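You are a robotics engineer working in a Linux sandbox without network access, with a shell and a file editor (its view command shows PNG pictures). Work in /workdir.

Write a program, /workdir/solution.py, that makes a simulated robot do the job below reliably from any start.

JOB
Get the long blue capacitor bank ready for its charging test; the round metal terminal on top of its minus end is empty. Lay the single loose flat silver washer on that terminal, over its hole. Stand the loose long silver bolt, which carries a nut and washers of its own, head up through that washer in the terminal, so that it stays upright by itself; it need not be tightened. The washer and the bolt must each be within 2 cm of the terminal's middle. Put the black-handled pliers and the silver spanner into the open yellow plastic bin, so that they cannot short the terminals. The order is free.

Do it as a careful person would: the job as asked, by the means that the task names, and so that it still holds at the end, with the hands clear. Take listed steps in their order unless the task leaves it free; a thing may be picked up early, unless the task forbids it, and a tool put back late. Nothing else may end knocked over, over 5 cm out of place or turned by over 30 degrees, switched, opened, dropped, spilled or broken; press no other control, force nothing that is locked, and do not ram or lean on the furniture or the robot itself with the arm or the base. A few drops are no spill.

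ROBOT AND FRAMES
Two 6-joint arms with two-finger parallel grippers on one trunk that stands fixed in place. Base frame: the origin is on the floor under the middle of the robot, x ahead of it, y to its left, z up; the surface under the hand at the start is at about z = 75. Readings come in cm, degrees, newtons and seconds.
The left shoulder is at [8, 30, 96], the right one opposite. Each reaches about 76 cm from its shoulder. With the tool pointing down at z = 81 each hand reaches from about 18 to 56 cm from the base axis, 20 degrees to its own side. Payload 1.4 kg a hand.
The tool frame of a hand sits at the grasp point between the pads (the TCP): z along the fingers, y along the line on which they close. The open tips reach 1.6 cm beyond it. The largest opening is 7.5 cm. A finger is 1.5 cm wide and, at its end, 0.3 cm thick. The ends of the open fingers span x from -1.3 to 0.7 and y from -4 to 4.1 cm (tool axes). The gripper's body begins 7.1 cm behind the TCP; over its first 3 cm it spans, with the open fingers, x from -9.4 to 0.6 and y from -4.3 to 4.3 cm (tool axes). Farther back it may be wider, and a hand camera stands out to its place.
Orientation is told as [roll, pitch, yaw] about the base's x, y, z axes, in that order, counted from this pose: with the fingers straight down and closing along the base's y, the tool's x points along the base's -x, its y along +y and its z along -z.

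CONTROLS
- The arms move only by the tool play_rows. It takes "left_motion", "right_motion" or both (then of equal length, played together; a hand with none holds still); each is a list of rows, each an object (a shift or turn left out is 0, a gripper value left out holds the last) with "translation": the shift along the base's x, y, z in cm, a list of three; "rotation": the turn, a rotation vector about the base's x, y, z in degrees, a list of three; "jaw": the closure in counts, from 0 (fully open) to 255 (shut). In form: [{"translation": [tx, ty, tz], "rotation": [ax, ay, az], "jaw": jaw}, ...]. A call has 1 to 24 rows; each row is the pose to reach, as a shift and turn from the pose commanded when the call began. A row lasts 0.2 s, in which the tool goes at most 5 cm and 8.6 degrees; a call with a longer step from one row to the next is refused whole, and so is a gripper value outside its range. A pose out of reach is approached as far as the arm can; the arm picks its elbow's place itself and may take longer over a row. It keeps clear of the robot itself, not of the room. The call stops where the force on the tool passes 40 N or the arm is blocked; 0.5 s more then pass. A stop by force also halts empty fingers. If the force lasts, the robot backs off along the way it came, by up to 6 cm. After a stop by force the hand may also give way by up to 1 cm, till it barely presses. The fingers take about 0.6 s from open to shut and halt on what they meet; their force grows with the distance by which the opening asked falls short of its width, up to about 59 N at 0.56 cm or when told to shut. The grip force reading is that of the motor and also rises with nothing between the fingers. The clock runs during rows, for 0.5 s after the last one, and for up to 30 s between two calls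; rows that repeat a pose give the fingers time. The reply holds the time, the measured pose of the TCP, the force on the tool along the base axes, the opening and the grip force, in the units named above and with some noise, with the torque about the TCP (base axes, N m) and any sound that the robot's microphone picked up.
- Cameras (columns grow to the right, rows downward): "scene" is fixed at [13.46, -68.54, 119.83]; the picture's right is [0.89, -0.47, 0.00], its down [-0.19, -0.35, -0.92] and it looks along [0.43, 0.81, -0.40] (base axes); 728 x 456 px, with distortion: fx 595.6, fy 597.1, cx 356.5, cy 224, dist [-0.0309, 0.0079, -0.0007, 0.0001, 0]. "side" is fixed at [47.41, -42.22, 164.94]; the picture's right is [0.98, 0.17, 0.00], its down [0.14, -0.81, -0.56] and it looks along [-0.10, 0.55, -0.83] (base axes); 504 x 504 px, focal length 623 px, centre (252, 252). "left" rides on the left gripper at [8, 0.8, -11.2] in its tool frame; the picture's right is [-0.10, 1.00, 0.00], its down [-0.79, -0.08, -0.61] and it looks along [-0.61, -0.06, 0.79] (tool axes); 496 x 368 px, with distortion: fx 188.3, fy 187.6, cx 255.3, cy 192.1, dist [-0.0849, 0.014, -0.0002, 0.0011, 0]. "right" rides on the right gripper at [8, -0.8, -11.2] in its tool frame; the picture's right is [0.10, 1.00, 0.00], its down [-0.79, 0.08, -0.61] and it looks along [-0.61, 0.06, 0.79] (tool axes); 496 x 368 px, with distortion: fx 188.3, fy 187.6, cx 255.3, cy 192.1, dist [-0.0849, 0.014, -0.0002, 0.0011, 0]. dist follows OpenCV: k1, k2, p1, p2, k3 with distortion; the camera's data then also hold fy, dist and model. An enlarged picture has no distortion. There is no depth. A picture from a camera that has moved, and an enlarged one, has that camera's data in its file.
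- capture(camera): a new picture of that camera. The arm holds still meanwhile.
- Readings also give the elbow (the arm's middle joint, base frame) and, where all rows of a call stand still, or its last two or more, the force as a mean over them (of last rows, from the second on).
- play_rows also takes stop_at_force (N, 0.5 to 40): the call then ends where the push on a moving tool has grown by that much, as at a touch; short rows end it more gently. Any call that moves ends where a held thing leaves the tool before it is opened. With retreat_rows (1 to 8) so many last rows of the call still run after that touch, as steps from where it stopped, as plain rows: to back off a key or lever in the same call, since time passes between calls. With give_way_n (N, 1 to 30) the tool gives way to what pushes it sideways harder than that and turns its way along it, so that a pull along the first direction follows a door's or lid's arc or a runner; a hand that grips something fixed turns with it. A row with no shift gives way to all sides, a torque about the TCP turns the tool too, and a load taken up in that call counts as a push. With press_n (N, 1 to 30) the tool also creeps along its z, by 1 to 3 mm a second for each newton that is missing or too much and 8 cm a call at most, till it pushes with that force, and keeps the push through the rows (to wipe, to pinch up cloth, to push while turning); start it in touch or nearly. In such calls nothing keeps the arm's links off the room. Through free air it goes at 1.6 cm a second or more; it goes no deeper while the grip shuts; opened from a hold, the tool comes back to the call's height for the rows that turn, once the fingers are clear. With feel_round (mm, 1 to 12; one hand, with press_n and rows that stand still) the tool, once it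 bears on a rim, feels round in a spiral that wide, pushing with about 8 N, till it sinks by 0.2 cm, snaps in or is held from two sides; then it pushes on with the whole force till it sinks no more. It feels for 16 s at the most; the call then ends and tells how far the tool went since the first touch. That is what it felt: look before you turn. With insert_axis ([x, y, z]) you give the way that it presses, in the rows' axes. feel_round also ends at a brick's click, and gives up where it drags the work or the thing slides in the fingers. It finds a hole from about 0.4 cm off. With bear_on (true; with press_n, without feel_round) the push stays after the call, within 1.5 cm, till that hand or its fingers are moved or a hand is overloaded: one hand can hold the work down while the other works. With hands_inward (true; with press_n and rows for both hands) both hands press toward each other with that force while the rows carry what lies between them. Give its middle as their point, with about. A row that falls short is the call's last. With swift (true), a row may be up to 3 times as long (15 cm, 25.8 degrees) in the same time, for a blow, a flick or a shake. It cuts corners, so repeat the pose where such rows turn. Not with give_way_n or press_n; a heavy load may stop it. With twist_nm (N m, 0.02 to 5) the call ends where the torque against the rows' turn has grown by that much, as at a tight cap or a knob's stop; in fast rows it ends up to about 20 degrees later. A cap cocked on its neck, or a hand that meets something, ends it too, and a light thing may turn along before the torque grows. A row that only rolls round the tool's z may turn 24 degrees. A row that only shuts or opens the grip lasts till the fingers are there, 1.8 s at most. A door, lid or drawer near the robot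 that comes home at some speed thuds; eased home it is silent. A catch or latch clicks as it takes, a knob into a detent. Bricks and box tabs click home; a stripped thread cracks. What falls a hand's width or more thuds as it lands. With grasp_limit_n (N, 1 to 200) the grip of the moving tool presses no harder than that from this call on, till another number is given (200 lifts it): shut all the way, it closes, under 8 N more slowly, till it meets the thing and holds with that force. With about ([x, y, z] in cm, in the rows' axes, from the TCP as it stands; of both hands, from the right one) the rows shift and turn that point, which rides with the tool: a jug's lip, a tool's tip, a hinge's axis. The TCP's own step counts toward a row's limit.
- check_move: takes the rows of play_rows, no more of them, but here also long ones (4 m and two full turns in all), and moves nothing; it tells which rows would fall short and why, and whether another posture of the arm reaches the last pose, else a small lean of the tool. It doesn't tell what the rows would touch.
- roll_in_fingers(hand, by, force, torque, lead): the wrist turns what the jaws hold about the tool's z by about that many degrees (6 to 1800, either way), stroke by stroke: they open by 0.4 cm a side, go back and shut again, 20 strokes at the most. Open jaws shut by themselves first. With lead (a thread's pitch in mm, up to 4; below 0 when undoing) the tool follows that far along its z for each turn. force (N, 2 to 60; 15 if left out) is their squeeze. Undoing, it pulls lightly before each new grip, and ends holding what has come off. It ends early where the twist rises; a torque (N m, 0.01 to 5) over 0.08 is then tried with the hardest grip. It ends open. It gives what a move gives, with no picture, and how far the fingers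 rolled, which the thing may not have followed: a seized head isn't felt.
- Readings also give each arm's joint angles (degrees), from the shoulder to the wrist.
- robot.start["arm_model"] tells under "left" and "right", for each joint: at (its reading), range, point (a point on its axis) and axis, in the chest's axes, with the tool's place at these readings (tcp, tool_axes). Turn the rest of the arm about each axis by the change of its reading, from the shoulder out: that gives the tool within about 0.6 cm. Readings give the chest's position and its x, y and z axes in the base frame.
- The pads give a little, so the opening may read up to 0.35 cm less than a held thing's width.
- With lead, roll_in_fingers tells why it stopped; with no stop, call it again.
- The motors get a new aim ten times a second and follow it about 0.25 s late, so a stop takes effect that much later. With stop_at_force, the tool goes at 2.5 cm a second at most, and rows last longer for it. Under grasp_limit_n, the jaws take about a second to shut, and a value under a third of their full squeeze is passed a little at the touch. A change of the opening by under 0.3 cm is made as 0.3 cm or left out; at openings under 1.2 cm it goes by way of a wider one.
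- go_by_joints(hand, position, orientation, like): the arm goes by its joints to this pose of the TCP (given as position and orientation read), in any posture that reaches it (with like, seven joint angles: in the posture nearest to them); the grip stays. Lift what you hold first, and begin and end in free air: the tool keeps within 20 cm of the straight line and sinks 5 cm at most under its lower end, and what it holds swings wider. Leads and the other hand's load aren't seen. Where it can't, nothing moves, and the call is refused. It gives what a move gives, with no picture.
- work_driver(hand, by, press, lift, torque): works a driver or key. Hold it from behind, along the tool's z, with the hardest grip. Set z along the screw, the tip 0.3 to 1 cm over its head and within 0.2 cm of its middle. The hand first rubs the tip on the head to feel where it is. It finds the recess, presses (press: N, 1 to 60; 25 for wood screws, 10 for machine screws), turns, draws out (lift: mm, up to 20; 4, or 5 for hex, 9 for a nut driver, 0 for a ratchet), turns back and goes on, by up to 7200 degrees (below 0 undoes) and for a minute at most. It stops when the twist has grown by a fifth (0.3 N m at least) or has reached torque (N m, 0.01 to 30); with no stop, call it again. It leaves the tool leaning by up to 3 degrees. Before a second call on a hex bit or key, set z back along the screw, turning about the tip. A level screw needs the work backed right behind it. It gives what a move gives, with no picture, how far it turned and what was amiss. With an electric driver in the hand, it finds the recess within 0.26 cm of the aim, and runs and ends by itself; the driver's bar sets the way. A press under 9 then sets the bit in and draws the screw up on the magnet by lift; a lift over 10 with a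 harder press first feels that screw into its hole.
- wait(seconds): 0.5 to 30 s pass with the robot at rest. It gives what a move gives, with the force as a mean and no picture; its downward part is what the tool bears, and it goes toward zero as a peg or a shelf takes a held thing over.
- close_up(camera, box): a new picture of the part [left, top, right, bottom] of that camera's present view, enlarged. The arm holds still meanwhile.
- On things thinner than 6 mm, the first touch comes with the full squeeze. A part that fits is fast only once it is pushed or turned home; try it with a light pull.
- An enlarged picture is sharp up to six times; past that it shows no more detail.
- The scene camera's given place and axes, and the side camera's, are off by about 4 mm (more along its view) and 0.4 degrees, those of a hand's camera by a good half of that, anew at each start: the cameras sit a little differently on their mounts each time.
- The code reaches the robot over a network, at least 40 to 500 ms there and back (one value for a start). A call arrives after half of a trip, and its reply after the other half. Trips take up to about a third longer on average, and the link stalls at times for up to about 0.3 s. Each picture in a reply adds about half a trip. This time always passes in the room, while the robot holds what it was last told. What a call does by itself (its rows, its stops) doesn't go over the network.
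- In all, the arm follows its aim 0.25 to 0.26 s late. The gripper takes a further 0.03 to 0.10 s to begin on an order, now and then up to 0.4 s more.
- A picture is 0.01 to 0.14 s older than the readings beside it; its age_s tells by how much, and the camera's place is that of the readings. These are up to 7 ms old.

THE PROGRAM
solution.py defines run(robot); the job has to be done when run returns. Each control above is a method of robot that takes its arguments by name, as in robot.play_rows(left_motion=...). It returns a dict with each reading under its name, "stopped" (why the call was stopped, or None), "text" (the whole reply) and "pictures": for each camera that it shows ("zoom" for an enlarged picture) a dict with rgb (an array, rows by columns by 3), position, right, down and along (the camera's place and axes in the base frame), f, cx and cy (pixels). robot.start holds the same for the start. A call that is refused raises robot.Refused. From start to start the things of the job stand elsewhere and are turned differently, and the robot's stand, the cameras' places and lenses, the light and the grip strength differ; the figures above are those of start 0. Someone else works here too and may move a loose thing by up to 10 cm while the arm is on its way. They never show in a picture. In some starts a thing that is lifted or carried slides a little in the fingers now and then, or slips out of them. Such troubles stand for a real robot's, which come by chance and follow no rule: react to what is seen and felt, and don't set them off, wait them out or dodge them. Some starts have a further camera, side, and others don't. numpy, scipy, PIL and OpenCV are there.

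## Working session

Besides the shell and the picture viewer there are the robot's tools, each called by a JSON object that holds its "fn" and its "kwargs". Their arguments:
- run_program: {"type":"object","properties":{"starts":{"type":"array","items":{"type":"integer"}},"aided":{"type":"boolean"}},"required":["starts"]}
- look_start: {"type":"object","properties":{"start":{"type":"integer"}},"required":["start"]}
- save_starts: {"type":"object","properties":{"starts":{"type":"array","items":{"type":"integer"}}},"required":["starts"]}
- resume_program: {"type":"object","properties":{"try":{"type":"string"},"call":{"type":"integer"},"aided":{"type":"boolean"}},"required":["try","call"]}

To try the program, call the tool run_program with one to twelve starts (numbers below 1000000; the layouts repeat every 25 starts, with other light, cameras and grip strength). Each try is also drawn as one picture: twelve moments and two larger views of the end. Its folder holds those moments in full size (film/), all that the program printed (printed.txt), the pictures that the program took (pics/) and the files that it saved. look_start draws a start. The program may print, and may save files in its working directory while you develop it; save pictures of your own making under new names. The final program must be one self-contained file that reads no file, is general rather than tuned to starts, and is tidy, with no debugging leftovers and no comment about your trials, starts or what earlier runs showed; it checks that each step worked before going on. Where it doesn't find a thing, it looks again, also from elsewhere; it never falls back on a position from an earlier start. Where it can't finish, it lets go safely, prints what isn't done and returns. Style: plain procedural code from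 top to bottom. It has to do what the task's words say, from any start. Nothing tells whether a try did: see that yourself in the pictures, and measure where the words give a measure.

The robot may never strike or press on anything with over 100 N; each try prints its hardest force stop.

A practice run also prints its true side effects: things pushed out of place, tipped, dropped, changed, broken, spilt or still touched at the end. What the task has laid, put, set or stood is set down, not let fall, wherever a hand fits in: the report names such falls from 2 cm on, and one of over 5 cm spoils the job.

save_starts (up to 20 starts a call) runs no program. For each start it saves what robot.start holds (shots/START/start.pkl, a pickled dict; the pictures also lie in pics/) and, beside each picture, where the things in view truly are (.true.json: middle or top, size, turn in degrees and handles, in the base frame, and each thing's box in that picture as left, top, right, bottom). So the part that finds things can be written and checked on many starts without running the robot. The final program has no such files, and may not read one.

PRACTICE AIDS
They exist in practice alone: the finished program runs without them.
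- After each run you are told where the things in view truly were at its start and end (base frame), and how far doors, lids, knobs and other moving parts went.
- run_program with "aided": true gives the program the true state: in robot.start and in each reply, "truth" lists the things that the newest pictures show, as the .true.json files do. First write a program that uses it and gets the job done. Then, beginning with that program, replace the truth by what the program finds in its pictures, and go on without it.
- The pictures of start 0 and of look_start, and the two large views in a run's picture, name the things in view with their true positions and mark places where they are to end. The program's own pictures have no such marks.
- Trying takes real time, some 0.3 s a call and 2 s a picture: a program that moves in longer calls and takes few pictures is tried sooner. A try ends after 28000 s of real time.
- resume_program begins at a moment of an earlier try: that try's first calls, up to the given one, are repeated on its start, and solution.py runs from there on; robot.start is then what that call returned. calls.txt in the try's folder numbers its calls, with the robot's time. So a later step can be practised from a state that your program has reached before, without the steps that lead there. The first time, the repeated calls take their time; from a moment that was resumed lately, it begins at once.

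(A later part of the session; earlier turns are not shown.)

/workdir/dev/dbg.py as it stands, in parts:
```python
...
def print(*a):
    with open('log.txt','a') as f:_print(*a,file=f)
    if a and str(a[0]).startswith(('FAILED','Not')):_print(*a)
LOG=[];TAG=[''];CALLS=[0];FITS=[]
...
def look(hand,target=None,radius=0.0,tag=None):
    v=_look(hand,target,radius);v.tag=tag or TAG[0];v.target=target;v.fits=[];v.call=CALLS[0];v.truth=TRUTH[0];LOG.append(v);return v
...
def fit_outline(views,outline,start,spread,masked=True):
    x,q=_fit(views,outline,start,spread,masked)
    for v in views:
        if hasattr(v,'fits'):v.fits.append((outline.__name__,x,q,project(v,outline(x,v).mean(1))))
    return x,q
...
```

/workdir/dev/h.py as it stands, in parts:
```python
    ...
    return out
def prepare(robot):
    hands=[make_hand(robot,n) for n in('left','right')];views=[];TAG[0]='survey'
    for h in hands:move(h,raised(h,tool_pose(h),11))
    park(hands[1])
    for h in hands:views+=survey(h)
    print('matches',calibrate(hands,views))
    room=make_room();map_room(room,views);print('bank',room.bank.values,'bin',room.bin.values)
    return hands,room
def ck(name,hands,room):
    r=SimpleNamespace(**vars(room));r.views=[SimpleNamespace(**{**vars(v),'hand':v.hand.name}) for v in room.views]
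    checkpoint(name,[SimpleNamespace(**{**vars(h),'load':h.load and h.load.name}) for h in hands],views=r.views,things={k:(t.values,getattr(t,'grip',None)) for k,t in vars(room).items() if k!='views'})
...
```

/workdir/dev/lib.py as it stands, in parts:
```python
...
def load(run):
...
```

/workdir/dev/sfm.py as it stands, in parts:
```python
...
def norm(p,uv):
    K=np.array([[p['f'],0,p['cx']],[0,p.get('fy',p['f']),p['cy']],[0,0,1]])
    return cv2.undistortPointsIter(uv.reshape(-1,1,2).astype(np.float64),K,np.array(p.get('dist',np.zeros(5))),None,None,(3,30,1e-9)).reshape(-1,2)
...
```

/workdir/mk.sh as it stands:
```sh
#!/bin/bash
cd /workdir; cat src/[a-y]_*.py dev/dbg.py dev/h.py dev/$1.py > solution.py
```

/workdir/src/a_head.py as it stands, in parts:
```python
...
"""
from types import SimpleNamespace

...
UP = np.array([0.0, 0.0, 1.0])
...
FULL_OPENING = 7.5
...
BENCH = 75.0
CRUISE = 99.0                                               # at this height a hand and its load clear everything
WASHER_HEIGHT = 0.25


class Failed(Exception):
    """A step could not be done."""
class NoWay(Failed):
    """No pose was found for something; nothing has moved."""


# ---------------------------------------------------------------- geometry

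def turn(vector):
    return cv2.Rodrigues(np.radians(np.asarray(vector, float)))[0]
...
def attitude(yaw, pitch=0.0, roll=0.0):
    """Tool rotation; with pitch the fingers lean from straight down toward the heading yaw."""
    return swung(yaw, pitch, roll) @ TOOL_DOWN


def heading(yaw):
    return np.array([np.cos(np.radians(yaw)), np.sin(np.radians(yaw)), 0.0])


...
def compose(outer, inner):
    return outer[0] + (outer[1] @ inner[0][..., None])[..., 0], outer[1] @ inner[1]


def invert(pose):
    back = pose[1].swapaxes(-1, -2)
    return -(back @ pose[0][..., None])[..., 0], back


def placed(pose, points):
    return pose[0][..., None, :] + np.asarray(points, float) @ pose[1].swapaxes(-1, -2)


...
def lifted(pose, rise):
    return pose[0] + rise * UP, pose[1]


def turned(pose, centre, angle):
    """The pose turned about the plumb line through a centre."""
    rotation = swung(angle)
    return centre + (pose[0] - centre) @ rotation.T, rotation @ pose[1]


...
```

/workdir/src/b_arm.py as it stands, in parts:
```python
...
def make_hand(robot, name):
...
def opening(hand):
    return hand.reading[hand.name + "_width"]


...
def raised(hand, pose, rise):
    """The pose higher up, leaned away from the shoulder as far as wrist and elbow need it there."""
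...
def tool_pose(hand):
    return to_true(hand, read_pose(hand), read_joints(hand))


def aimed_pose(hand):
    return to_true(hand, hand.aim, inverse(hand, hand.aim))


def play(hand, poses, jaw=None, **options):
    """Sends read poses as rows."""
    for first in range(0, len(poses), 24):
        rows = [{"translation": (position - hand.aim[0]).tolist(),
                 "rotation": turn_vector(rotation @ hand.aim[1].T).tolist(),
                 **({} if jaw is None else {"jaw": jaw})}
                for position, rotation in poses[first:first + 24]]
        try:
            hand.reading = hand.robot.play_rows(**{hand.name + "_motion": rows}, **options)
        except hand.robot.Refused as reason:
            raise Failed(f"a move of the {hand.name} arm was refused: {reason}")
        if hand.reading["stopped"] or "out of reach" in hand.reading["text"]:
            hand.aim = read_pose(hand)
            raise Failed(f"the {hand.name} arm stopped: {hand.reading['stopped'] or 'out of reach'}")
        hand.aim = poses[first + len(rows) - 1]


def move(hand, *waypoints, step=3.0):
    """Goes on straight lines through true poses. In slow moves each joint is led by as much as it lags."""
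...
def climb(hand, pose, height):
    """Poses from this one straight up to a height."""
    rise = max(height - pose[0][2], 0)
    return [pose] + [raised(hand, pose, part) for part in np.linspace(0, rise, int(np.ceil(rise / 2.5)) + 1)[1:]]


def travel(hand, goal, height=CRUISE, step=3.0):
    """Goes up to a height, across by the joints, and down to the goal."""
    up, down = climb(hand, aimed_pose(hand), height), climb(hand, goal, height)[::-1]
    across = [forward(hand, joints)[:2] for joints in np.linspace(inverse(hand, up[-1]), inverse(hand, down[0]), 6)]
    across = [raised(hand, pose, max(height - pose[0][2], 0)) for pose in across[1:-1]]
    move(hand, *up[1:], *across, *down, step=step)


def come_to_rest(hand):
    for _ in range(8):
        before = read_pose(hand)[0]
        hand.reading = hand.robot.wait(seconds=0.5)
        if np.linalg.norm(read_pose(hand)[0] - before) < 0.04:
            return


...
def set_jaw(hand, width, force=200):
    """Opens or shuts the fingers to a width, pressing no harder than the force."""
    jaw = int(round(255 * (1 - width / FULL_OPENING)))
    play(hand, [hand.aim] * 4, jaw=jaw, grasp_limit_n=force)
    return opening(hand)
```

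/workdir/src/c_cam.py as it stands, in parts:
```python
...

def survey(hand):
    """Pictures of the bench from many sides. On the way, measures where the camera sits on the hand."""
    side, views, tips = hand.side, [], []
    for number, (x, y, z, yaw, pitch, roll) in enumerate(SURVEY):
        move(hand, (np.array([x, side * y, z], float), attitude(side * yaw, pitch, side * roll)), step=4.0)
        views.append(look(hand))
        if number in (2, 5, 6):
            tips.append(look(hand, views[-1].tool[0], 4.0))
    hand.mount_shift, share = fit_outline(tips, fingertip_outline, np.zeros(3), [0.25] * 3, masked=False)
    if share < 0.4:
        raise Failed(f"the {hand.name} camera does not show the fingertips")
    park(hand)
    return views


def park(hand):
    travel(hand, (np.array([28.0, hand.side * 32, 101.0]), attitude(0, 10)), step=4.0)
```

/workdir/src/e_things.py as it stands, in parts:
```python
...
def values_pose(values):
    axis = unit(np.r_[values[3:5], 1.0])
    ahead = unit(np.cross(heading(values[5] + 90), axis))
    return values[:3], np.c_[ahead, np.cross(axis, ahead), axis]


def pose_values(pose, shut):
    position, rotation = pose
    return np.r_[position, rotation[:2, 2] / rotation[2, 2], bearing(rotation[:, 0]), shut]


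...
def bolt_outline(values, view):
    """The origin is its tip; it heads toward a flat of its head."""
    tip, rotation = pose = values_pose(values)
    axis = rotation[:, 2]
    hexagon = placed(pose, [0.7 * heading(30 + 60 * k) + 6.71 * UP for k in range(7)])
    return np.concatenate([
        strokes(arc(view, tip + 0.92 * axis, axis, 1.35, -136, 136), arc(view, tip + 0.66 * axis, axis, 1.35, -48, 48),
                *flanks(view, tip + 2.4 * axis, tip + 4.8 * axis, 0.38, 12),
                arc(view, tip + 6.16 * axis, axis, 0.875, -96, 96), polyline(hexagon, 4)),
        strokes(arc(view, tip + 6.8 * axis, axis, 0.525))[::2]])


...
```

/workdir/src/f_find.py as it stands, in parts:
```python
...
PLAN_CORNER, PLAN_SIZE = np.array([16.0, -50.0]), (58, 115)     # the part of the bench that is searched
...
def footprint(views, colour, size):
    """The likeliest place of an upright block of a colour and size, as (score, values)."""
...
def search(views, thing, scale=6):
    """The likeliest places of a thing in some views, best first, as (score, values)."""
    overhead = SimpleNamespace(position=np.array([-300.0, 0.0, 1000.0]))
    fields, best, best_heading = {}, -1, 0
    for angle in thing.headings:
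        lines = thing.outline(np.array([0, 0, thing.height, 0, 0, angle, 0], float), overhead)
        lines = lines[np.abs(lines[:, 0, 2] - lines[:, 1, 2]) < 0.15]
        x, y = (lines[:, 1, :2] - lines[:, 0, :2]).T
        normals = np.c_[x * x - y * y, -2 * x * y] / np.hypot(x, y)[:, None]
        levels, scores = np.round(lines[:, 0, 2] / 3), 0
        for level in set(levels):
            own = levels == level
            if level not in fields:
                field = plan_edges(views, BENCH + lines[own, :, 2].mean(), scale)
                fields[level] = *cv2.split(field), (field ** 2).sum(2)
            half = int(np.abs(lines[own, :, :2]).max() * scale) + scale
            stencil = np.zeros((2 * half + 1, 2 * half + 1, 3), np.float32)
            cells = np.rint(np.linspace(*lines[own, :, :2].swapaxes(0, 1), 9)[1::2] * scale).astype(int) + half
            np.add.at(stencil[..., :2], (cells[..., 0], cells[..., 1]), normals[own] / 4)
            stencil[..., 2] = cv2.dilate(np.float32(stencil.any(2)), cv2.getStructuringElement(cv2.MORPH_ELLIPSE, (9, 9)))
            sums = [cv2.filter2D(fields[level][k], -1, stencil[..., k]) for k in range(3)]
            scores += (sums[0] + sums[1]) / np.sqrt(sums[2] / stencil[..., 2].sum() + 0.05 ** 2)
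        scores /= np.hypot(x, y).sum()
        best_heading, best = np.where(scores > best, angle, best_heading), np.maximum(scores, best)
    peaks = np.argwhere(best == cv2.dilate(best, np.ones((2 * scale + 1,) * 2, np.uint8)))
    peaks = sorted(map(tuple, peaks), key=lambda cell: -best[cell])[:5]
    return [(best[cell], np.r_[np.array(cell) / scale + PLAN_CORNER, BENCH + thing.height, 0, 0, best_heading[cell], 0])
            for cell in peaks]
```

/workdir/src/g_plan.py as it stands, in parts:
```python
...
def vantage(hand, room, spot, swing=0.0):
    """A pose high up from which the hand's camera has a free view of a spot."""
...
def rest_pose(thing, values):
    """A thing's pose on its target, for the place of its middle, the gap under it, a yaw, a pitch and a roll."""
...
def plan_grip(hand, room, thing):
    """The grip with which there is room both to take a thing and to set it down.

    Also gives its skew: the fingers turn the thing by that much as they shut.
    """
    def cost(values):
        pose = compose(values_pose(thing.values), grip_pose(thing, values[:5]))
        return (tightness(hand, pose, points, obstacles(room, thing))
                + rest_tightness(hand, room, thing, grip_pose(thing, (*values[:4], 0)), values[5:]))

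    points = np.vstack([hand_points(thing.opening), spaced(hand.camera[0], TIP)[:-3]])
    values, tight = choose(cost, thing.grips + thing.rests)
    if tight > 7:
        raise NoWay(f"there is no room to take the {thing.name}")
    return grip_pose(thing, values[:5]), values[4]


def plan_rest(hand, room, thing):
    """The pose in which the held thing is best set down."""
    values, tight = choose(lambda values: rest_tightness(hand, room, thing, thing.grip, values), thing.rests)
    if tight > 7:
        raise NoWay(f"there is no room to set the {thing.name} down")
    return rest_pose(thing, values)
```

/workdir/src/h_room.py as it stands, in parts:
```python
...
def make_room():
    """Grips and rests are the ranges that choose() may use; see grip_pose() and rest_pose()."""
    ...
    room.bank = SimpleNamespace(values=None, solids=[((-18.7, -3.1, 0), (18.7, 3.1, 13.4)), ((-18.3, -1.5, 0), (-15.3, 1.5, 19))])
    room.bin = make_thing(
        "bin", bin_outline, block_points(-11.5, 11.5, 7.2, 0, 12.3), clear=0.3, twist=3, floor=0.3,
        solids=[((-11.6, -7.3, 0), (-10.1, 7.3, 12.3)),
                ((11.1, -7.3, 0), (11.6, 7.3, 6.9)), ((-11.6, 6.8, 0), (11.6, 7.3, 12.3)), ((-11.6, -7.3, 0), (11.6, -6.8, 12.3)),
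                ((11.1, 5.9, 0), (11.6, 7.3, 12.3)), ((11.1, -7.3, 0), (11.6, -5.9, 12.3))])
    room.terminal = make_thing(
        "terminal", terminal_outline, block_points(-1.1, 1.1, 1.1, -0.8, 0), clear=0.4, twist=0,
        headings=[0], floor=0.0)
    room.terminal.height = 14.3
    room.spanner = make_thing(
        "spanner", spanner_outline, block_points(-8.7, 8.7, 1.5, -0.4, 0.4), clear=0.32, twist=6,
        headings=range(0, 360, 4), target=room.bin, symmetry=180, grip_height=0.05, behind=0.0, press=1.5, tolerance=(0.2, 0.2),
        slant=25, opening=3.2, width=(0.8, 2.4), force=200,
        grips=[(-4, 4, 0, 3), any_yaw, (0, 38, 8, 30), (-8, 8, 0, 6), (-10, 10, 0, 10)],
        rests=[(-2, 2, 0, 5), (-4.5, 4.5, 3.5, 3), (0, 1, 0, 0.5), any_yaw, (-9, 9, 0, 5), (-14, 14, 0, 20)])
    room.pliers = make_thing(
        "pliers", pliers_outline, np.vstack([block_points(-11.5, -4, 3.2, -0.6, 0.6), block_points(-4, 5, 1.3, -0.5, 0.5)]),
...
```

```bash
cd /workdir && python3 - <<'E'
def sub(f,a,b,n=1):
    s=open(f).read();assert s.count(a)>=1,(f,a);open(f,'w').write(s.replace(a,b) if n==0 else s.replace(a,b,n))
sub('src/e_things.py','it heads toward a flat of its head','it heads toward a corner of its head')
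sub('src/e_things.py','heading(30 + 60 * k)','heading(60 * k)')
sub('src/a_head.py','CRUISE = 99.0 ','CRUISE = 101.0')
sub('src/a_head.py','''    """No pose was found for something; nothing has moved."""
''','''    """No pose was found for something; nothing has moved."""


class Slipped(Failed):
    """A thing is not, or no longer, in the fingers."""
''')
sub('src/a_head.py','WASHER_HEIGHT = 0.25\n','WASHER_HEIGHT = 0.25\nTERMINAL = np.array([16.8, 0.0, 14.3])                      # from the middle of the bank\'s foot\nTHREAD_PITCH = 0.125\n')
sub('src/b_arm.py','''            raise Failed(f"the {hand.name} arm stopped: {hand.reading['stopped'] or 'out of reach'}")
''','''            trouble = Slipped if hand.load and opening(hand) < hand.load.width[0] else Failed
            raise trouble(f"the {hand.name} arm stopped: {hand.reading['stopped'] or 'out of reach'}")
''')
f='src/c_cam.py'
sub(f,'def survey(hand):','def survey(hand, rise):')
sub(f,'''        move(hand, (np.array([x, side * y, z], float), attitude(side * yaw, pitch, side * roll)), step=4.0)
''','''        pose = np.array([x, side * y, z], float), attitude(side * yaw, pitch, side * roll)
        move(hand, raised(hand, pose, rise), step=4.0)
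''')
sub(f,'''    hand.mount_shift, share = fit_outline(tips''','''    shift, share = fit_outline(tips''')
sub(f,'''    park(hand)
    return views''','''    hand.mount_shift = hand.mount_shift + shift
    park(hand)
    return views''')
sub(f,'''    travel(hand, (np.array([28.0, hand.side * 32, 101.0]), attitude(0, 10)), step=4.0)
''','''    travel(hand, (np.array([28.0, hand.side * 32, CRUISE]), attitude(0, 10)), step=4.0)
    set_jaw(hand, FULL_OPENING)
''')
f='src/g_plan.py'
sub(f,'''    if tight > 7:
        raise NoWay(f"there is no room to take''','''    if tight > 10:
        raise NoWay(f"there is no room to take''')
sub(f,'''    """The pose in which the held thing is best set down."""''','''    """The tool's pose for setting the held thing down."""''')
sub(f,'''    if tight > 7:
        raise NoWay(f"there is no room to set the {thing.name} down")
    return rest_pose(thing, values)''','''    if tight > 12:
        raise NoWay(f"there is no room to set the {thing.name} down")
    return compose(rest_pose(thing, values), thing.grip)''')
sub('src/h_room.py','''headings=[0], floor=0.0)
    room.terminal.height = 14.3''','''floor=0.0)''')
E
cat > src/i_see.py <<'E'
# ---------------------------------------------------------------- finding things

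def middle_of(thing, values):
    return placed(values_pose(values), [thing.middle])[0]


def spread(thing, slack, tilt=0.0, rise=0.3):
    """How far each of a thing's values may be off, when its place may be off by the slack."""
    return [slack, slack, min(slack, rise), tilt, tilt, slack * thing.twist, 3.0 * (thing.outline is pliers_outline)]


def measure(hand, thing, values, slack, tilt=0.0, rise=0.3, doubt=1.0):
    """Takes a close picture and fits a thing there. Gives its values, or None if too little of it shows."""
    view = look(hand, middle_of(thing, values), thing.radius + 2 * slack)
    values, share = fit_outline([view], thing.outline, values, spread(thing, slack, tilt, rise))
    return values if share > thing.clear * doubt else None


def follow(hand, thing, slack, **limits):
    """Measures a thing again, near where it was."""
    values = measure(hand, thing, thing.values, slack, doubt=0.6 + 0.6 * slack, **limits)
    if values is None:
        raise Failed(f"the {thing.name} is no longer where it was")
    thing.values = values


def guesses(hand, room, thing):
    """Places where a thing may be, the likeliest first. When they run out, the hand looks round for more."""
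    if thing.values is not None:
        yield thing.values
    yield from search(room.views, thing)[:2]
    hint = (room.terminal if thing.values is None else thing).values[:2]
    spots = [np.array([x, y]) for x in (34, 52) for y in range(-32, 49, 16) if y * hand.side > -20]
    for spot in [hint] + sorted(spots, key=lambda spot: np.linalg.norm(spot - hint)):
        views, spot = [], np.r_[spot, BENCH + thing.height]
        for swing in (-30, 30):
            with suppress(NoWay):
                travel(hand, vantage(hand, room, spot, swing))
                views.append(look(hand, spot, 13 + thing.radius))
        if views:
            yield from search(views, thing)[:2]


def find(hand, room, thing):
    """Makes sure where a thing is, with a close picture from above."""
    for guess in guesses(hand, room, thing):
        with suppress(NoWay):
            travel(hand, vantage(hand, room, middle_of(thing, guess)))
            values = measure(hand, thing, guess, 0.5)
            if values is not None:
                thing.values = values
                return
    raise NoWay(f"the {hand.name} camera does not find the {thing.name}")


def find_terminal(hand, room, bank):
    """Looks at the bank's ends, the nearer one first, for the terminal that is empty."""
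    ends = [np.r_[bank[:5], bank[5] + flip, 0] for flip in (0, 180)]
    tops = [placed(values_pose(end), [TERMINAL])[0] for end in ends]
    if room.terminal.values is not None and min(np.linalg.norm(tops - room.terminal.values[:3], axis=1)) < 2.5:
        return
    for end, top in sorted(zip(ends, tops), key=lambda pair: np.linalg.norm(pair[1])):
        room.bank.values = end
        for swing in (0, 40):
            travel(hand, vantage(hand, room, top, swing))
            room.terminal.values = measure(hand, room.terminal, np.r_[top, 0, 0, 0, 0], 0.7)
            if room.terminal.values is not None:
                end[:2] += room.terminal.values[:2] - top[:2]
                return
    raise Failed("no empty terminal is to be seen")


def map_room(hands, room):
    """Looks over the bench with both hands, and places the bank and the bin by their colours."""
    for hand in hands:
        park(hand)
    views = [view for hand in hands for view in survey(hand, 2 * (room.bank.values is not None))]
    if min(calibrate(hands, views)) < 100:
        raise Failed("the pictures are too poor to measure with")
    (bank_score, bank), (bin_score, box) = footprint(views, blue, (37.4, 6.2, 13.6)), footprint(views, yellow, (23, 14.5, 12.3))
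    if bank_score < 0.15 or bin_score < 0.3:
        raise Failed("the bank or the bin is not to be seen")
    nearest = sorted(views, key=lambda view: np.linalg.norm(view.position - box[:3]))[:8]
    fits = [fit_outline(nearest, bin_outline, np.r_[box[:5], box[5] + flip, 0], spread(room.bin, 1.0)) for flip in (0, 180)]
    room.bin.values = max(fits, key=lambda fit: fit[1])[0]
    if room.bolt.values is None:
        room.bolt.values = search(views, room.bolt)[0]
    hand = min(hands, key=lambda hand: np.linalg.norm(hand.pivots[0] - bank[:3]))
    find_terminal(hand, room, bank)
    park(hand)
    room.views = views


E
cat > src/j_steps.py <<'E'
# ---------------------------------------------------------------- taking and letting go

def check_grip(hand, thing):
    """Makes sure that a thing is in the fingers, and measures how it sits there."""
    come_to_rest(hand)
    if not thing.width[0] < opening(hand) < thing.width[1]:
        raise Slipped(f"the {thing.name} is not in the fingers")
    tool = tool_pose(hand)
    thing.values = pose_values(compose(tool, invert(thing.grip)), thing.values[6])
    for slack, tilt in ((0.06, 0.04), (0.15, 0.12)):
        values = measure(hand, thing, thing.values, slack * thing.radius, tilt, doubt=0.9)
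        if values is not None:
            thing.values, thing.grip = values, compose(invert(values_pose(values)), tool)
            return
    raise Slipped(f"the {thing.name} has shifted in the fingers")


def take(hand, room, thing):
    """Grips a thing that has been found and lifts it a little."""
    thing.grip, skew = plan_grip(hand, room, thing)
    set_jaw(hand, thing.opening)
    travel(hand, raised(hand, compose(values_pose(thing.values), thing.grip), 5))
    for slack, rise, tries in ((0.4, 1.8, 2), (0.15, 0, 6), (0.1, 0, 6)):
        follow(hand, thing, slack)
        pose = compose(values_pose(thing.values), thing.grip)
        settle(hand, lifted(pose, rise), tries=tries, tolerance=thing.tolerance)
    move(hand, lifted(pose, -thing.press), step=0.3)
    if thing.force > 20:
        set_jaw(hand, thing.width[1], 5)
    set_jaw(hand, 0, 5)
    set_jaw(hand, 0, thing.force)
    hand.load, thing.taken_at, thing.lay_at = thing, tool_pose(hand), thing.values.copy()
    thing.values[5] += 0.7 * skew
    thing.grip = compose(invert(values_pose(thing.values)), thing.taken_at)
    check_grip(hand, thing)
    move(hand, *climb(hand, thing.taken_at, thing.taken_at[0][2] + 3)[1:], step=0.7)
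    check_grip(hand, thing)


def hover(hand, room, thing, landmark, rise):
    """Holds a thing above its target and measures both there. Gives the tool's pose for setting it down."""
    travel(hand, raised(hand, plan_rest(hand, room, thing), rise), step=2.5)
    check_grip(hand, thing)
    before = landmark.values
    follow(hand, landmark, 0.4)
    if landmark is not thing.target:
        thing.target.values[:3] += landmark.values[:3] - before[:3]
    return plan_rest(hand, room, thing)


def let_go(hand):
    """Opens the fingers a little and takes the hand straight up."""
    set_jaw(hand, min(opening(hand) + 1.6, FULL_OPENING))
    hand.load = None
    pose = tool_pose(hand)
    path = climb(hand, pose, max(CRUISE, pose[0][2] + 3))
    move(hand, *path[1:3], step=1.0)
    move(hand, *path[3:])


def withdraw(hand):
    """After a failure: puts back what the hand still holds, and gets the hand out of the way."""
    thing = hand.load
    if thing and opening(hand) > 0.4:
        thing.values = thing.lay_at
        with suppress(Failed):
            if np.linalg.norm(tool_pose(hand)[0] - thing.taken_at[0]) > 5:
                travel(hand, raised(hand, thing.taken_at, 3), step=2.5)
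            settle(hand, thing.taken_at)
    elif thing:
        thing.values = np.r_[compose(tool_pose(hand), invert(thing.grip))[0][:2], BENCH + thing.height, 0, 0, thing.values[5:]]
    for action in (let_go, park):
        with suppress(Failed):
            action(hand)


# ---------------------------------------------------------------- the steps of the job

def in_bin(room, tool):
    x, y, z = placed(invert(values_pose(room.bin.values)), [middle_of(tool, tool.values)])[0]
    return abs(x) < 8 and abs(y) < 6.5 and z < 5


def stow(hand, room, tool):
    find(hand, room, tool)
    if in_bin(room, tool):
        return
    take(hand, room, tool)
    pose = hover(hand, room, tool, room.bin, 15)
    path = climb(hand, pose, pose[0][2] + 14)[::-1]
    settle(hand, path[0], tolerance=(0.25, 0.5), tries=2)
    move(hand, *path[1:], lifted(pose, -0.3), step=1.0)
    tool.values = pose_values(compose(tool_pose(hand), invert(tool.grip)), tool.values[6])
    tool.values[2:5] = room.bin.values[2] + room.bin.floor + tool.height, 0, 0
    let_go(hand)
    find(hand, room, tool)
    if not in_bin(room, tool):
        raise Failed(f"the {tool.name} is not in the bin")


def off_terminal(room, thing):
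    """How far a thing's foot is from the mouth of the terminal's hole: sideways and upward."""
    offset = thing.values[:3] - thing.height * UP - room.terminal.values[:3]
    return np.hypot(*offset[:2]), offset[2]


def lay_washer(hand, room, washer):
    find(hand, room, washer)
    take(hand, room, washer)
    pose, middle = hover(hand, room, washer, room.terminal, 2.5), invert(washer.grip)[0]
    above = aimed_pose(hand)
    settle(hand, lifted(pose, 0.4), middle)
    move(hand, lifted(pose, -0.3), step=0.2)
    washer.values = np.r_[room.terminal.values[:3] + WASHER_HEIGHT * UP, 0, 0, 0, 0]
    follow(hand, washer, 0.25, rise=0)
    hand.load = None
    set_jaw(hand, washer.opening + 0.6)
    move(hand, above, step=0.7)
    follow(hand, washer, 0.25, rise=0)
    print('offset', washer.values[:3] - room.terminal.values[:3])
    if off_terminal(room, washer)[0] > 0.4:
        raise Failed("the washer is not over the hole")


def stroke(hand, bolt, pose, centre):
    """Presses lightly on the held bolt and turns it clockwise. Gives the tool's pose at the end."""
    end = turned(pose, centre, -bolt.stroke)
    move(hand, lifted(pose, -0.5), *(lifted(turned(pose, centre, -angle), -0.5) for angle in range(15, bolt.stroke + 1, 15)), end, step=2.0)
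    return end


def start_thread(hand, room, bolt):
    """Sets the held bolt into the hole and turns it. A light pull tells whether its thread has caught."""
    pose, tip = hover(hand, room, bolt, room.washer, 2.8), invert(bolt.grip)[0]
    settle(hand, lifted(pose, WASHER_HEIGHT + 0.3), tip)
    move(hand, lifted(pose, -0.1), step=0.2)
    check_grip(hand, bolt)
    hand.load = None
    end = stroke(hand, bolt, pose, room.terminal.values[:3])
    before = tool_pose(hand)
    move(hand, lifted(before, 1.8), step=1.1)
    print('pull', tool_pose(hand)[0] - before[0])
    if tool_pose(hand)[0][2] - before[0][2] > 0.5:
        hand.load = bolt
        return False
    move(hand, before, step=1.1)
    check_grip(hand, bolt)
    return True


def stand_bolt(hand, room, bolt):
    find(hand, room, bolt)
    if off_terminal(room, bolt)[0] > 1:
        take(hand, room, bolt)
        if not any(start_thread(hand, room, bolt) for _ in range(4)):
            raise Failed("the bolt's thread does not catch")
        centre, pose = bolt.values[:3], turned(tool_pose(hand), bolt.values[:3], bolt.stroke)
        for _ in range(9):
            pose = lifted(pose, -THREAD_PITCH * bolt.stroke / 360)
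            set_jaw(hand, bolt.opening)
            move(hand, *(turned(pose, centre, -angle) for angle in range(bolt.stroke - 15, -1, -15)), step=2.0)
            settle(hand, pose, tolerance=(0.12, 0.15), tries=3)
            if set_jaw(hand, 0, 25) < bolt.width[0]:
                raise Failed("the bolt's head is not in the fingers")
            stroke(hand, bolt, pose, centre)
        let_go(hand)
    follow(hand, bolt, 0.3, tilt=0.04)
    sideways, upward = off_terminal(room, bolt)
    print('bolt', sideways, upward, bolt.values[3:5])
    if sideways > 1 or upward > 0.5 or np.hypot(*bolt.values[3:5]) > 0.1:
        raise Failed("the bolt does not stand in the terminal")


def persist(step, thing, hands, room):
    """Tries a step till it has worked. Where the first hand finds no way, the other one takes over."""
    hand, other = hands
    for _ in range(7):
        try:
            if not room.views:
                map_room(hands, room)
            step(hand, room, thing)
            park(hand)
            return True
        except Failed as trouble:
            print(f"Setback with the {thing.name}: {trouble}.")
            withdraw(hand)
            if isinstance(trouble, NoWay):
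                hand, other = other, hand
            if not isinstance(trouble, Slipped):
                room.views = []
    return False


E
python3 - <<'E'
def sub(f,a,b,n=1):
    s=open(f).read();assert s.count(a)>=1,(f,a);open(f,'w').write(s.replace(a,b) if n==0 else s.replace(a,b,n))
import os;os.chdir('/workdir')
sub('src/a_head.py','from types import','from contextlib import suppress\nfrom types import')
sub('src/f_find.py','''best first, as (score, values)."""
    overhead''','''best first."""
    overhead''')
sub('src/f_find.py','''    peaks = sorted(map(tuple, peaks), key=lambda cell: -best[cell])[:5]
    return [(best[cell], np.r_[np.array(cell) / scale + PLAN_CORNER, BENCH + thing.height, 0, 0, best_heading[cell], 0])
            for cell in peaks]
''','''    return [np.r_[np.array(cell) / scale + PLAN_CORNER, BENCH + thing.height, 0, 0, best_heading[cell], 0]
            for cell in sorted(map(tuple, peaks), key=lambda cell: -best[cell])[:5]]


''')
s=open('dev/h.py').read()
a=s.index('def prepare');b=s.index('def ck(')
s=s[:a]+'''_survey=survey
def survey(hand,rise):
    TAG[0]='survey';out=_survey(hand,rise);TAG[0]='';return out
_calibrate=calibrate
def calibrate(hands,views):
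    out=_calibrate(hands,views);print('matches',out);return out
_settle=settle
def settle(hand,pose,*a,**k):
    n=CALLS[0];out=_settle(hand,pose,*a,**k);print('     settle',CALLS[0]-n,out);return out
def prepare(robot):
    hands=[make_hand(robot,n) for n in('left','right')]
    room=make_room();map_room(hands,room);print('bank',room.bank.values,'bin',room.bin.values)
    return hands,room
'''+s[b:]
open('dev/h.py','w').write(s)
sub('dev/dbg.py',"('FAILED','Not')","('FAILED','Not','Setback')")
E
cat > dev/g1.py <<'E'
def go(robot):
    hands,room=prepare(robot);L,R=hands;ck('mapped',hands,room)
    for tool in(room.spanner,room.pliers):
        persist(stow,tool,(R,L),room);ck(tool.name,hands,room)
    if persist(lay_washer,room.washer,(L,R),room):
        ck('washer',hands,room);persist(stand_bolt,room.bolt,(L,R),room)
E
./mk.sh g1; python3 -c "import ast;ast.parse(open('solution.py').read())"; grep -n "matches" runs/02[23]*/log.txt runs/02[23]*/printed.txt | head
```

```text
runs/023_start0/log.txt:1:matches [717, 642]
runs/023_start3/log.txt:1:matches [691, 772]
runs/022_start0/printed.txt:1:matches [698, 662]
runs/022_start1/printed.txt:1:matches [723, 537]
runs/022_start3/printed.txt:1:matches [774, 750]
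```

{"fn": "run_program", "kwargs": {"starts": [0,2], "aided": true}}

```text
start 0: the program ran to its end; ended at 2552 s after 1511 calls; force stops 0; side effects: minus bolt tipped; picture: runs/026_start0/film.png
truly, at the start (base frame, cm): washer middle [53.0, 10.0, 75.1], turned -90.0 degrees; supercapacitor bank middle [43.5, 34.9, 82.1], turned -82.0 degrees; minus terminal bolt middle [34.0, 25.0, 78.4], turned -90.0 degrees; pliers middle [38.8, 10.1, 75.6], turned 81.0 degrees; parts bin middle [53.9, -8.2, 81.2], turned 91.0 degrees; spanner middle [36.0, -9.0, 75.4], turned -90.0 degrees; minus terminal nut middle [34.0, 25.0, 76.5], turned to 90.0 degrees (shut 0.0, open 12470.0); minus terminal washer middle [34.0, 25.0, 75.8], slid to -0.02 (shut 0.0, open 4.3); marker pen middle [47.0, -34.0, 75.9], turned 7.0 degrees; pen middle [45.0, -41.0, 75.5], turned -6.0 degrees; glass fuse middle [57.0, -23.5, 75.3], turned -65.0 degrees; plus terminal washer middle [41.3, 50.6, 89.4], slid to -0.0 (shut 0.0, open 2.7); plus spring washer middle [41.3, 50.6, 89.6], slid to 0.03 (shut 0.0, open 2.8); plus terminal nut middle [41.3, 50.6, 90.0], turned to 90.0 degrees (shut 0.0, open 7862.0); plus terminal bolt middle [41.3, 50.6, 91.1], turned -82.0 degrees; pliers handle middle [36.7, 10.3, 75.6], turned to 5.0 degrees (shut 0.0, open 34.0)
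truly, at the end (base frame, cm): washer middle [45.8, 18.3, 89.4], turned -86.0 degrees; supercapacitor bank middle [43.5, 34.9, 82.1], turned -82.0 degrees; minus terminal bolt middle [38.7, 24.0, 76.1], turned -105.0 degrees; pliers middle [55.6, -9.9, 76.0], turned 4.0 degrees; parts bin middle [53.9, -8.2, 81.2], turned 91.0 degrees; spanner middle [53.4, -5.8, 75.8], turned 180.0 degrees; plus terminal bolt middle [41.3, 50.6, 91.1], turned -82.0 degrees; plus terminal nut middle [41.3, 50.6, 90.0], turned to 90.0 degrees (shut 0.0, open 7862.0); plus terminal washer middle [41.3, 50.6, 89.4], slid to -0.0 (shut 0.0, open 2.7); minus terminal washer middle [36.2, 24.6, 76.4], slid to 0.0 (shut 0.0, open 4.3); minus terminal nut middle [36.8, 24.4, 76.3], turned to 90.0 degrees (shut 0.0, open 12470.0); pen middle [45.0, -41.0, 75.5], turned -6.0 degrees; marker pen middle [47.0, -34.0, 75.9], turned 7.0 degrees; adapter minus wire middle [53.0, 36.6, 75.2]; adapter plus wire middle [51.4, 44.0, 75.4]; notebook middle [47.0, -53.0, 75.6], turned -96.0 degrees
truly, parts that move: minus terminal nut turns from 0 (shut) to 12470 (open) degrees: 90 at the start, 90 to 90 on the way, 90 at the end; minus terminal washer slides from 0 (shut) to 43 (open) mm: -0.2 at the start, -0.2 to 0 on the way, 0 at the end; plus terminal washer slides from 0 (shut) to 27 (open) mm: -0 at the start, -0 to -0 on the way, -0 at the end; plus spring washer slides from 0 (shut) to 28 (open) mm: 0.3 at the start, 0.3 to 0.3 on the way, 0.3 at the end; plus terminal nut turns from 0 (shut) to 7862 (open) degrees: 90 at the start, 90 to 90 on the way, 90 at the end; pliers handle turns from 0 (shut) to 34 (open) degrees: 5 at the start, -0 to 5 on the way, 0.1 at the end; black alligator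 clip lever turns from 0 (shut) to 38 (open) degrees: -0 at the start, -0 to -0 on the way, -0 at the end; multimeter range dial turns from 0 (shut) to 180 (open) degrees: 54 at the start, 54 to 54 on the way, 54 at the end
Setback with the bolt: the left arm stopped: stopped in row 3 (left hand): the held thing left the tool; the commanded pose is now the measured one.
Setback with the bolt: the left camera does not find the bolt.
Setback with the bolt: the right camera does not find the bolt.
Setback with the bolt: the left camera does not find the bolt.
Setback with the bolt: the right camera does not find the bolt.
Setback with the bolt: the left camera does not find the bolt.
Setback with the bolt: the right camera does not find the bolt.

start 2: the program ran to its end; ended at 615 s after 369 calls; force stops 0; side effects: none; picture: runs/026_start2/film.png
truly, at the start (base frame, cm): washer middle [53.0, 0.0, 75.1], turned -90.0 degrees; supercapacitor bank middle [43.5, 24.9, 82.1], turned -82.0 degrees; minus terminal bolt middle [34.0, 15.0, 78.4], turned -90.0 degrees; pliers middle [38.8, 0.1, 75.6], turned 81.0 degrees; parts bin middle [53.0, -22.0, 81.2], turned -90.0 degrees; spanner middle [33.0, -19.7, 75.4], turned 85.0 degrees; plus terminal washer middle [41.3, 40.6, 89.4], slid to -0.0 (shut 0.0, open 2.7); plus terminal nut middle [41.3, 40.6, 90.0], turned to 90.0 degrees (shut 0.0, open 7862.0); plus terminal bolt middle [41.3, 40.6, 91.1], turned -82.0 degrees; minus terminal nut middle [34.0, 15.0, 76.5], turned to 90.0 degrees (shut 0.0, open 12470.0); minus terminal washer middle [34.0, 15.0, 75.8], slid to -0.02 (shut 0.0, open 4.3); marker pen middle [47.0, -44.0, 75.9], turned 7.0 degrees; glass fuse middle [57.0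, -33.5, 75.3], turned -65.0 degrees; adapter plus wire middle [51.4, 34.0, 75.4]; pen middle [45.0, -51.0, 75.5], turned -6.0 degrees; ceramic fuse middle [61.0, -34.7, 75.3], turned -105.0 degrees
truly, at the end (base frame, cm): washer middle [45.8, 8.4, 89.4], turned -104.0 degrees; supercapacitor bank middle [43.4, 24.9, 82.1], turned -82.0 degrees; minus terminal bolt middle [45.8, 8.3, 92.5], turned 72.0 degrees; pliers middle [52.7, -22.3, 76.5], turned 0.0 degrees; parts bin middle [53.0, -22.0, 81.2], turned -90.0 degrees; spanner middle [52.8, -23.9, 75.8], turned -1.0 degrees; plus terminal bolt middle [41.3, 40.6, 91.1], turned -82.0 degrees; plus terminal nut middle [41.3, 40.6, 90.0], turned to 90.0 degrees (shut 0.0, open 7862.0); plus terminal washer middle [41.3, 40.6, 89.4], slid to -0.0 (shut 0.0, open 2.7); minus terminal nut middle [45.8, 8.3, 90.6], turned to 90.0 degrees (shut 0.0, open 12470.0); minus spring washer middle [45.8, 8.3, 90.1], slid to 0.03 (shut 0.0, open 4.4); minus terminal washer middle [45.8, 8.3, 89.9], slid to -0.02 (shut 0.0, open 4.3); marker pen middle [47.0, -44.0, 75.9], turned 7.0 degrees; adapter plus wire middle [51.4, 34.0, 75.4]; fan rotor middle [34.6, 62.8, 85.8], turned to -0.0 degrees (shut 0.0, open 360.0); adapter plus wire middle [50.5, 42.3, 75.5]
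truly, parts that move: plus terminal washer slides from 0 (shut) to 27 (open) mm: -0 at the start, -0 to -0 on the way, -0 at the end; plus terminal nut turns from 0 (shut) to 7862 (open) degrees: 90 at the start, 90 to 90 on the way, 90 at the end; minus terminal nut turns from 0 (shut) to 12470 (open) degrees: 90 at the start, 90 to 90 on the way, 90 at the end; minus terminal washer slides from 0 (shut) to 43 (open) mm: -0.2 at the start, -0.2 to -0.2 on the way, -0.2 at the end; black alligator clip lever turns from 0 (shut) to 38 (open) degrees: -0 at the start, -0 to -0 on the way, -0 at the end; fan rotor turns from 0 (shut) to 360 (open) degrees: -0 at the start, -0 to -0 on the way, -0 at the end; pliers handle turns from 0 (shut) to 34 (open) degrees: 5 at the start, -0 to 5 on the way, 0 at the end; plus spring washer slides from 0 (shut) to 28 (open) mm: 0.3 at the start, 0.3 to 0.3 on the way, 0.3 at the end
```

```bash
cd /workdir; cat runs/026_start2/log.txt | cut -c1-200
```

```text
matches [821, 456]
  83 terminal ok   0.70 [45.74  8.62 89.42  0.    0.    0.    0.  ] d [-0.1  -0.24  0.12  0.  ] w 7.51 tip [43.1  10.37 99.36] [43.5, 24.9, 82.1] -82.0 0
bank [ 43.4   25.26  75.     0.     0.   278.     0.  ] bin [ 52.87 -22.11  74.66   0.     0.   179.56   0.  ]
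checkpoint mapped call 85
  88 spanner ok   0.48 [ 33.05 -19.78  75.31   0.     0.    84.39   0.  ] d [ 0.05  0.22 -0.09  0.39] w 7.51 tip [ 31.03 -20.87  99.73] [33.0, -19.7, 75.4] 85.0 1
  plan [  -0.   -72.9    8.    -0.9   -0.1    0.6    2.     0.  -182.     0.1   -8.4] 0.4
  92 spanner ok   0.44 [ 32.64 -19.63  75.5    0.     0.    85.4    0.  ] d [-0.41  0.15  0.18  1.01] w 3.19 tip [ 33.12 -19.86  80.56] [33.0, -19.7, 75.4] 85.0 1
     settle 3 [-0.03  0.11  0.05]
  97 spanner ok   0.38 [ 32.68 -19.69  75.48   0.     0.    85.37   0.  ] d [ 0.04 -0.06 -0.02 -0.04] w 3.19 tip [ 32.67 -19.76  77.3 ] [33.0, -19.7, 75.4] 85.0 1
     settle 1 [0.08 0.17 0.03]
  101 spanner ok   0.34 [ 32.75 -19.74  75.61   0.     0.    84.97   0.  ] d [ 0.07 -0.06  0.13 -0.4 ] w 3.19 tip [ 32.59 -19.84  75.49] [33.0, -19.7, 75.4] 85.0 1
     settle 1 [ 0.09  0.08 -0.  ]
  109 spanner ok   0.29 [ 31.95 -19.82  75.63  -0.02   0.04  83.51   0.  ] d [-0.81 -0.07  0.01 -1.37] w 1.24 tip [ 31.91 -19.84  75.11] [32.0, -19.6, 75.4] 85.0 1
  113 spanner ok   0.37 [ 31.64 -20.    77.99   0.08   0.14  84.02   0.  ] d [-0.08 -0.16 -0.49  0.45] w 1.24 tip [ 31.68 -19.87  77.97] [31.8, -19.7, 78.2] 85.0 1
  plan [   0.5    1.9    0.  -190.1   -0.    -6.1] 0.3
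  118 spanner ok   0.52 [ 52.23 -23.8   89.14   0.08   0.12  -1.52   0.  ] d [ 0.13  0.09 -0.57  1.39] w 1.24 tip [ 52.24 -23.92  89.71] [52.2, -23.5, 90.4] -1.0 11
  120 bin ok   0.49 [ 52.91 -22.26  74.94   0.     0.   179.41   0.  ] d [ 0.03 -0.15  0.28 -0.15] w 1.24 tip [ 52.23 -23.93  89.71] [53.0, -22.0, 81.2] -90.0 0
  plan [   0.5    1.9    0.  -185.8    0.    -7.6] 0.3
     settle 3 [0.07 0.07 0.4 ]
  130 spanner ok   0.51 [ 52.77 -24.06  75.04   0.     0.    -2.18   0.  ] d [ 0.44  0.03 -0.6  -0.11] w 2.84 tip [ 46.92 -24.72  98.84] [52.7, -23.9, 75.8] -1.0 1
checkpoint spanner call 132
  135 pliers ok   0.53 [37.9   3.08 76.34  0.    0.   77.48 -0.17] d [-0.1  -0.42  0.74 -2.52] w 7.51 tip [33.83 -3.15 99.66] [38.8, 0.1, 75.6] 81.0 0
  plan [ -1.6 -75.7  33.    0.4  -3.4   1.1  -0.6   0.  178.7   1.1   0.8] 0.4
  139 pliers ok   0.39 [37.94  2.87 76.19  0.    0.   78.25  1.78] d [ 0.04 -0.21 -0.15  0.77] w 4.0 tip [37.66  1.61 81.81] [38.8, 0.1, 75.6] 81.0 0
     settle 1 [ 0.15  0.04 -0.04]
  142 pliers ok   0.32 [37.97  2.81 76.24  0.    0.   78.89  0.81] d [ 0.04 -0.06  0.05  0.64] w 4.0 tip [37.48  1.24 77.88] [38.8, 0.1, 75.6] 81.0 0
     settle 1 [ 0.14  0.08 -0.03]
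  145 pliers ok   0.35 [38.04  3.1  76.06  0.    0.   78.73  0.18] d [ 0.07  0.29 -0.19 -0.15] w 4.0 tip [37.52  1.15 76.13] [38.8, 0.1, 75.6] 81.0 0
     settle 1 [-0.01  0.05 -0.05]
  153 pliers ok   0.35 [37.95  3.23 75.95  0.01  0.01 79.37  5.38] d [-0.09  0.13 -0.11  2.99] w 2.84 tip [37.76  1.51 75.11] [38.6, 0.2, 75.6] 79.0 0
  157 pliers ok   0.49 [37.22  2.37 77.67  0.04  0.05 79.1   5.76] d [-0.04 -0.03 -0.04 -0.14] w 2.84 tip [37.04  0.65 76.93] [37.8, -0.7, 77.4] 79.0 2
  plan [   1.1   -0.7    0.1 -168.3    0.6    1.2] 0.3
  162 pliers ok   0.56 [ 54.11 -21.57  90.61   0.02  -0.06   0.74   5.7 ] d [ 0.   -0.22 -0.01 -2.59] w 2.81 tip [ 52.42 -21.61  89.83] [51.1, -22.2, 90.6] 1.0 3
  164 bin ok   0.40 [ 53.03 -22.27  74.88   0.     0.   178.97   0.  ] d [ 0.12 -0.02 -0.07 -0.44] w 2.81 tip [ 52.41 -21.62  89.82] [53.0, -22.0, 81.3] -90.0 0
  plan [  1.1  -0.4   0.1 184.2   0.4   1.6] 0.3
     settle 3 [0.75 0.25 0.77]
  174 pliers ok   0.46 [ 55.68 -21.63  76.23   0.     0.     0.74   4.01] d [0.22 0.18 0.45 0.6 ] w 4.39 tip [ 46.78 -22.65  99.61] [52.7, -22.3, 76.5] 0.0 11
checkpoint pliers call 176
  179 washer ok   0.54 [53.09 -0.09 74.3   0.    0.    0.    0.  ] d [ 0.59 -0.09 -0.95  0.  ] w 7.51 tip [45.15  4.56 99.32] [53.0, 0.0, 75.1] -90.0 0
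  plan [  0.  -10.1  17.8   0.    0.    0.    0.    0.  -21.6   0.    0. ] 1.0
  183 washer ok   0.46 [53.12  0.24 74.91  0.    0.    0.    0.  ] d [0.03 0.33 0.61 0.  ] w 3.31 tip [52.74 -0.15 80.21] [53.0, 0.0, 75.1] -90.0 0
     settle 3 [ 0.21 -0.11  0.57]
  190 washer ok   0.65 [53.17  0.27 75.    0.    0.    0.    0.  ] d [0.05 0.03 0.09 0.  ] w 3.31 tip [52.74  0.3  76.5 ] [53.0, 0.0, 75.1] -90.0 0
     settle 7 [-0.07  0.07  0.27]
  199 washer ok   0.66 [53.14  0.2  75.03  0.    0.    0.    0.  ] d [-0.02 -0.07  0.02  0.  ] w 3.31 tip [52.99  0.25 74.93] [53.0, 0.0, 75.1] -90.0 0
     settle 7 [ 0.04 -0.2   0.03]
  212 washer ok   0.65 [53.22  0.07 74.96  0.01  0.   -0.    0.  ] d [ 0.08 -0.13 -0.07  0.  ] w 2.27 tip [53.17  0.07 74.8 ] [53.2, -0.2, 75.1] -87.0 0
  216 washer ok   0.56 [53.23  0.14 77.77  0.02 -0.    0.03  0.  ] d [-0.01 -0.    0.03  0.  ] w 2.27 tip [53.18  0.14 77.58] [53.1, -0.1, 77.8] -87.0 0
  plan [  0.    0.    0.  -19.1   0.    0. ] 1.0
  221 washer ok   0.60 [ 45.63   8.61  91.59  -0.02   0.02 -18.83   0.  ] d [ 0.01  0.03 -0.14  0.  ] w 2.27 tip [45.58  8.6  91.55] [45.4, 8.3, 91.6] -105.0 3
  223 terminal ok   0.66 [45.94  8.72 89.28  0.    0.    0.    0.  ] d [ 0.2   0.1  -0.14  0.  ] w 2.27 tip [45.58  8.6  91.55] [43.5, 24.9, 82.1] -82.0 0
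  plan [  0.    0.    0.  -19.1   0.    0. ] 1.4
     settle 3 [-0.    0.03 -0.11]
  229 washer ok   0.47 [45.72  8.74 89.53  0.    0.    0.    0.  ] d [-0.21  0.02  0.    0.  ] w 2.27 tip [45.85  8.64 89.27] [45.7, 8.5, 89.4] -105.0 0
  233 washer ok   0.47 [45.75  8.77 89.53  0.    0.    0.    0.  ] d [0.03 0.03 0.   0.  ] w 3.87 tip [45.7   8.73 91.73] [45.7, 8.5, 89.4] -105.0 0
offset [-0.18  0.05  0.25]
checkpoint washer call 235
  238 bolt ok   0.55 [33.44 15.32 75.21  0.    0.   -6.15  0.  ] d [-0.4   0.32  0.21 -6.15] w 7.47 tip [20.52 19.1  99.62] [34.0, 15.0, 78.4] -90.0 0
  plan [  0.  -38.   15.9   0.    0.    0.    0.    0.   38.9   0.    0. ] 1.9
  242 bolt ok   0.37 [ 33.92  15.01  74.73   0.     0.   -21.44   0.  ] d [  0.48  -0.31  -0.48 -15.29] w 2.97 tip [33.24 15.63 87.02] [34.0, 15.0, 78.4] -90.0 0
     settle 3 [-0.    0.02 -0.  ]
  247 bolt ok   0.44 [33.94 15.01 74.95  0.    0.   -2.25  0.  ] d [ 0.02  0.    0.23 19.19] w 2.97 tip [33.88 15.39 82.88] [34.0, 15.0, 78.4] -90.0 0
     settle 4 [ 0.01 -0.01 -0.01]
  253 bolt ok   0.42 [33.95 15.1  75.01  0.    0.   -0.91  0.  ] d [0.02 0.09 0.05 1.33] w 2.97 tip [33.74 15.36 81.31] [34.0, 15.0, 78.4] -90.0 0
     settle 7 [ 0.    0.04 -0.05]
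  267 bolt ok   0.59 [33.85 15.03 74.99  0.02  0.    1.82  0.  ] d [-0.1  -0.07 -0.02  2.73] w 1.17 tip [33.75 15.4  81.4 ] [34.0, 15.0, 78.4] -87.0 0
  271 bolt ok   0.56 [33.58 15.08 77.71  0.02  0.01  2.3   0.  ] d [-0.01 -0.04  0.03  0.46] w 1.17 tip [33.54 15.46 84.09] [33.7, 15.1, 81.1] -87.0 0
  plan [ 0.   0.   0.  36.4  0.   0. ] 1.9
  275 bolt ok   0.61 [45.82  8.63 92.25  0.   -0.   26.86  0.  ] d [ 0.07  0.04 -0.01 -9.31] w 1.17 tip [45.42  8.81 98.62] [45.6, 8.4, 95.7] -52.0 1
  277 washer ok   0.61 [45.81  8.65 89.43  0.    0.    0.    0.  ] d [ 0.06 -0.12 -0.1   0.  ] w 1.17 tip [45.41  8.81 98.62] [45.7, 8.5, 89.4] -105.0 0
  plan [ 0.   0.   0.  30.1  0.   0. ] 2.3
     settle 7 [ 0.12 -0.05  0.11]
  288 bolt ok   0.58 [45.91  8.61 89.25 -0.    0.   28.99  0.  ] d [-0.11  0.02  0.08 -1.02] w 1.17 tip [45.57  8.77 95.55] [45.8, 8.3, 92.7] -50.0 1
pull [ 0.02 -0.07  0.17]
  294 bolt ok   0.44 [ 45.85   8.75  89.37   0.02   0.01 -26.7    0.  ] d [-0.17  0.14  0.08  3.99] w 1.17 tip [45.97  8.97 95.58] [45.8, 8.3, 92.7] -109.0 0
     settle 4 [-0.02 -0.11 -0.06]
     settle 3 [-0.05 -0.02 -0.01]
     settle 4 [-0.14 -0.08  0.07]
     settle 3 [-0.04 -0.06  0.11]
     settle 3 [ 0.01 -0.09  0.08]
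     settle 4 [ 0.02 -0.08  0.15]
     settle 3 [-0.02 -0.04  0.08]
     settle 4 [ 0.2  -0.15  0.1 ]
     settle 4 [ 0.05 -0.04  0.  ]
  367 bolt ok   0.47 [ 45.89   8.84  89.39   0.02   0.02 -24.46   0.  ] d [0.04 0.09 0.02 2.25] w 2.81 tip [45.99  9.13 98.94] [45.8, 8.3, 92.5] 72.0 0
bolt 0.2661406060602121 0.21106996345736206 [0.02 0.02]
```

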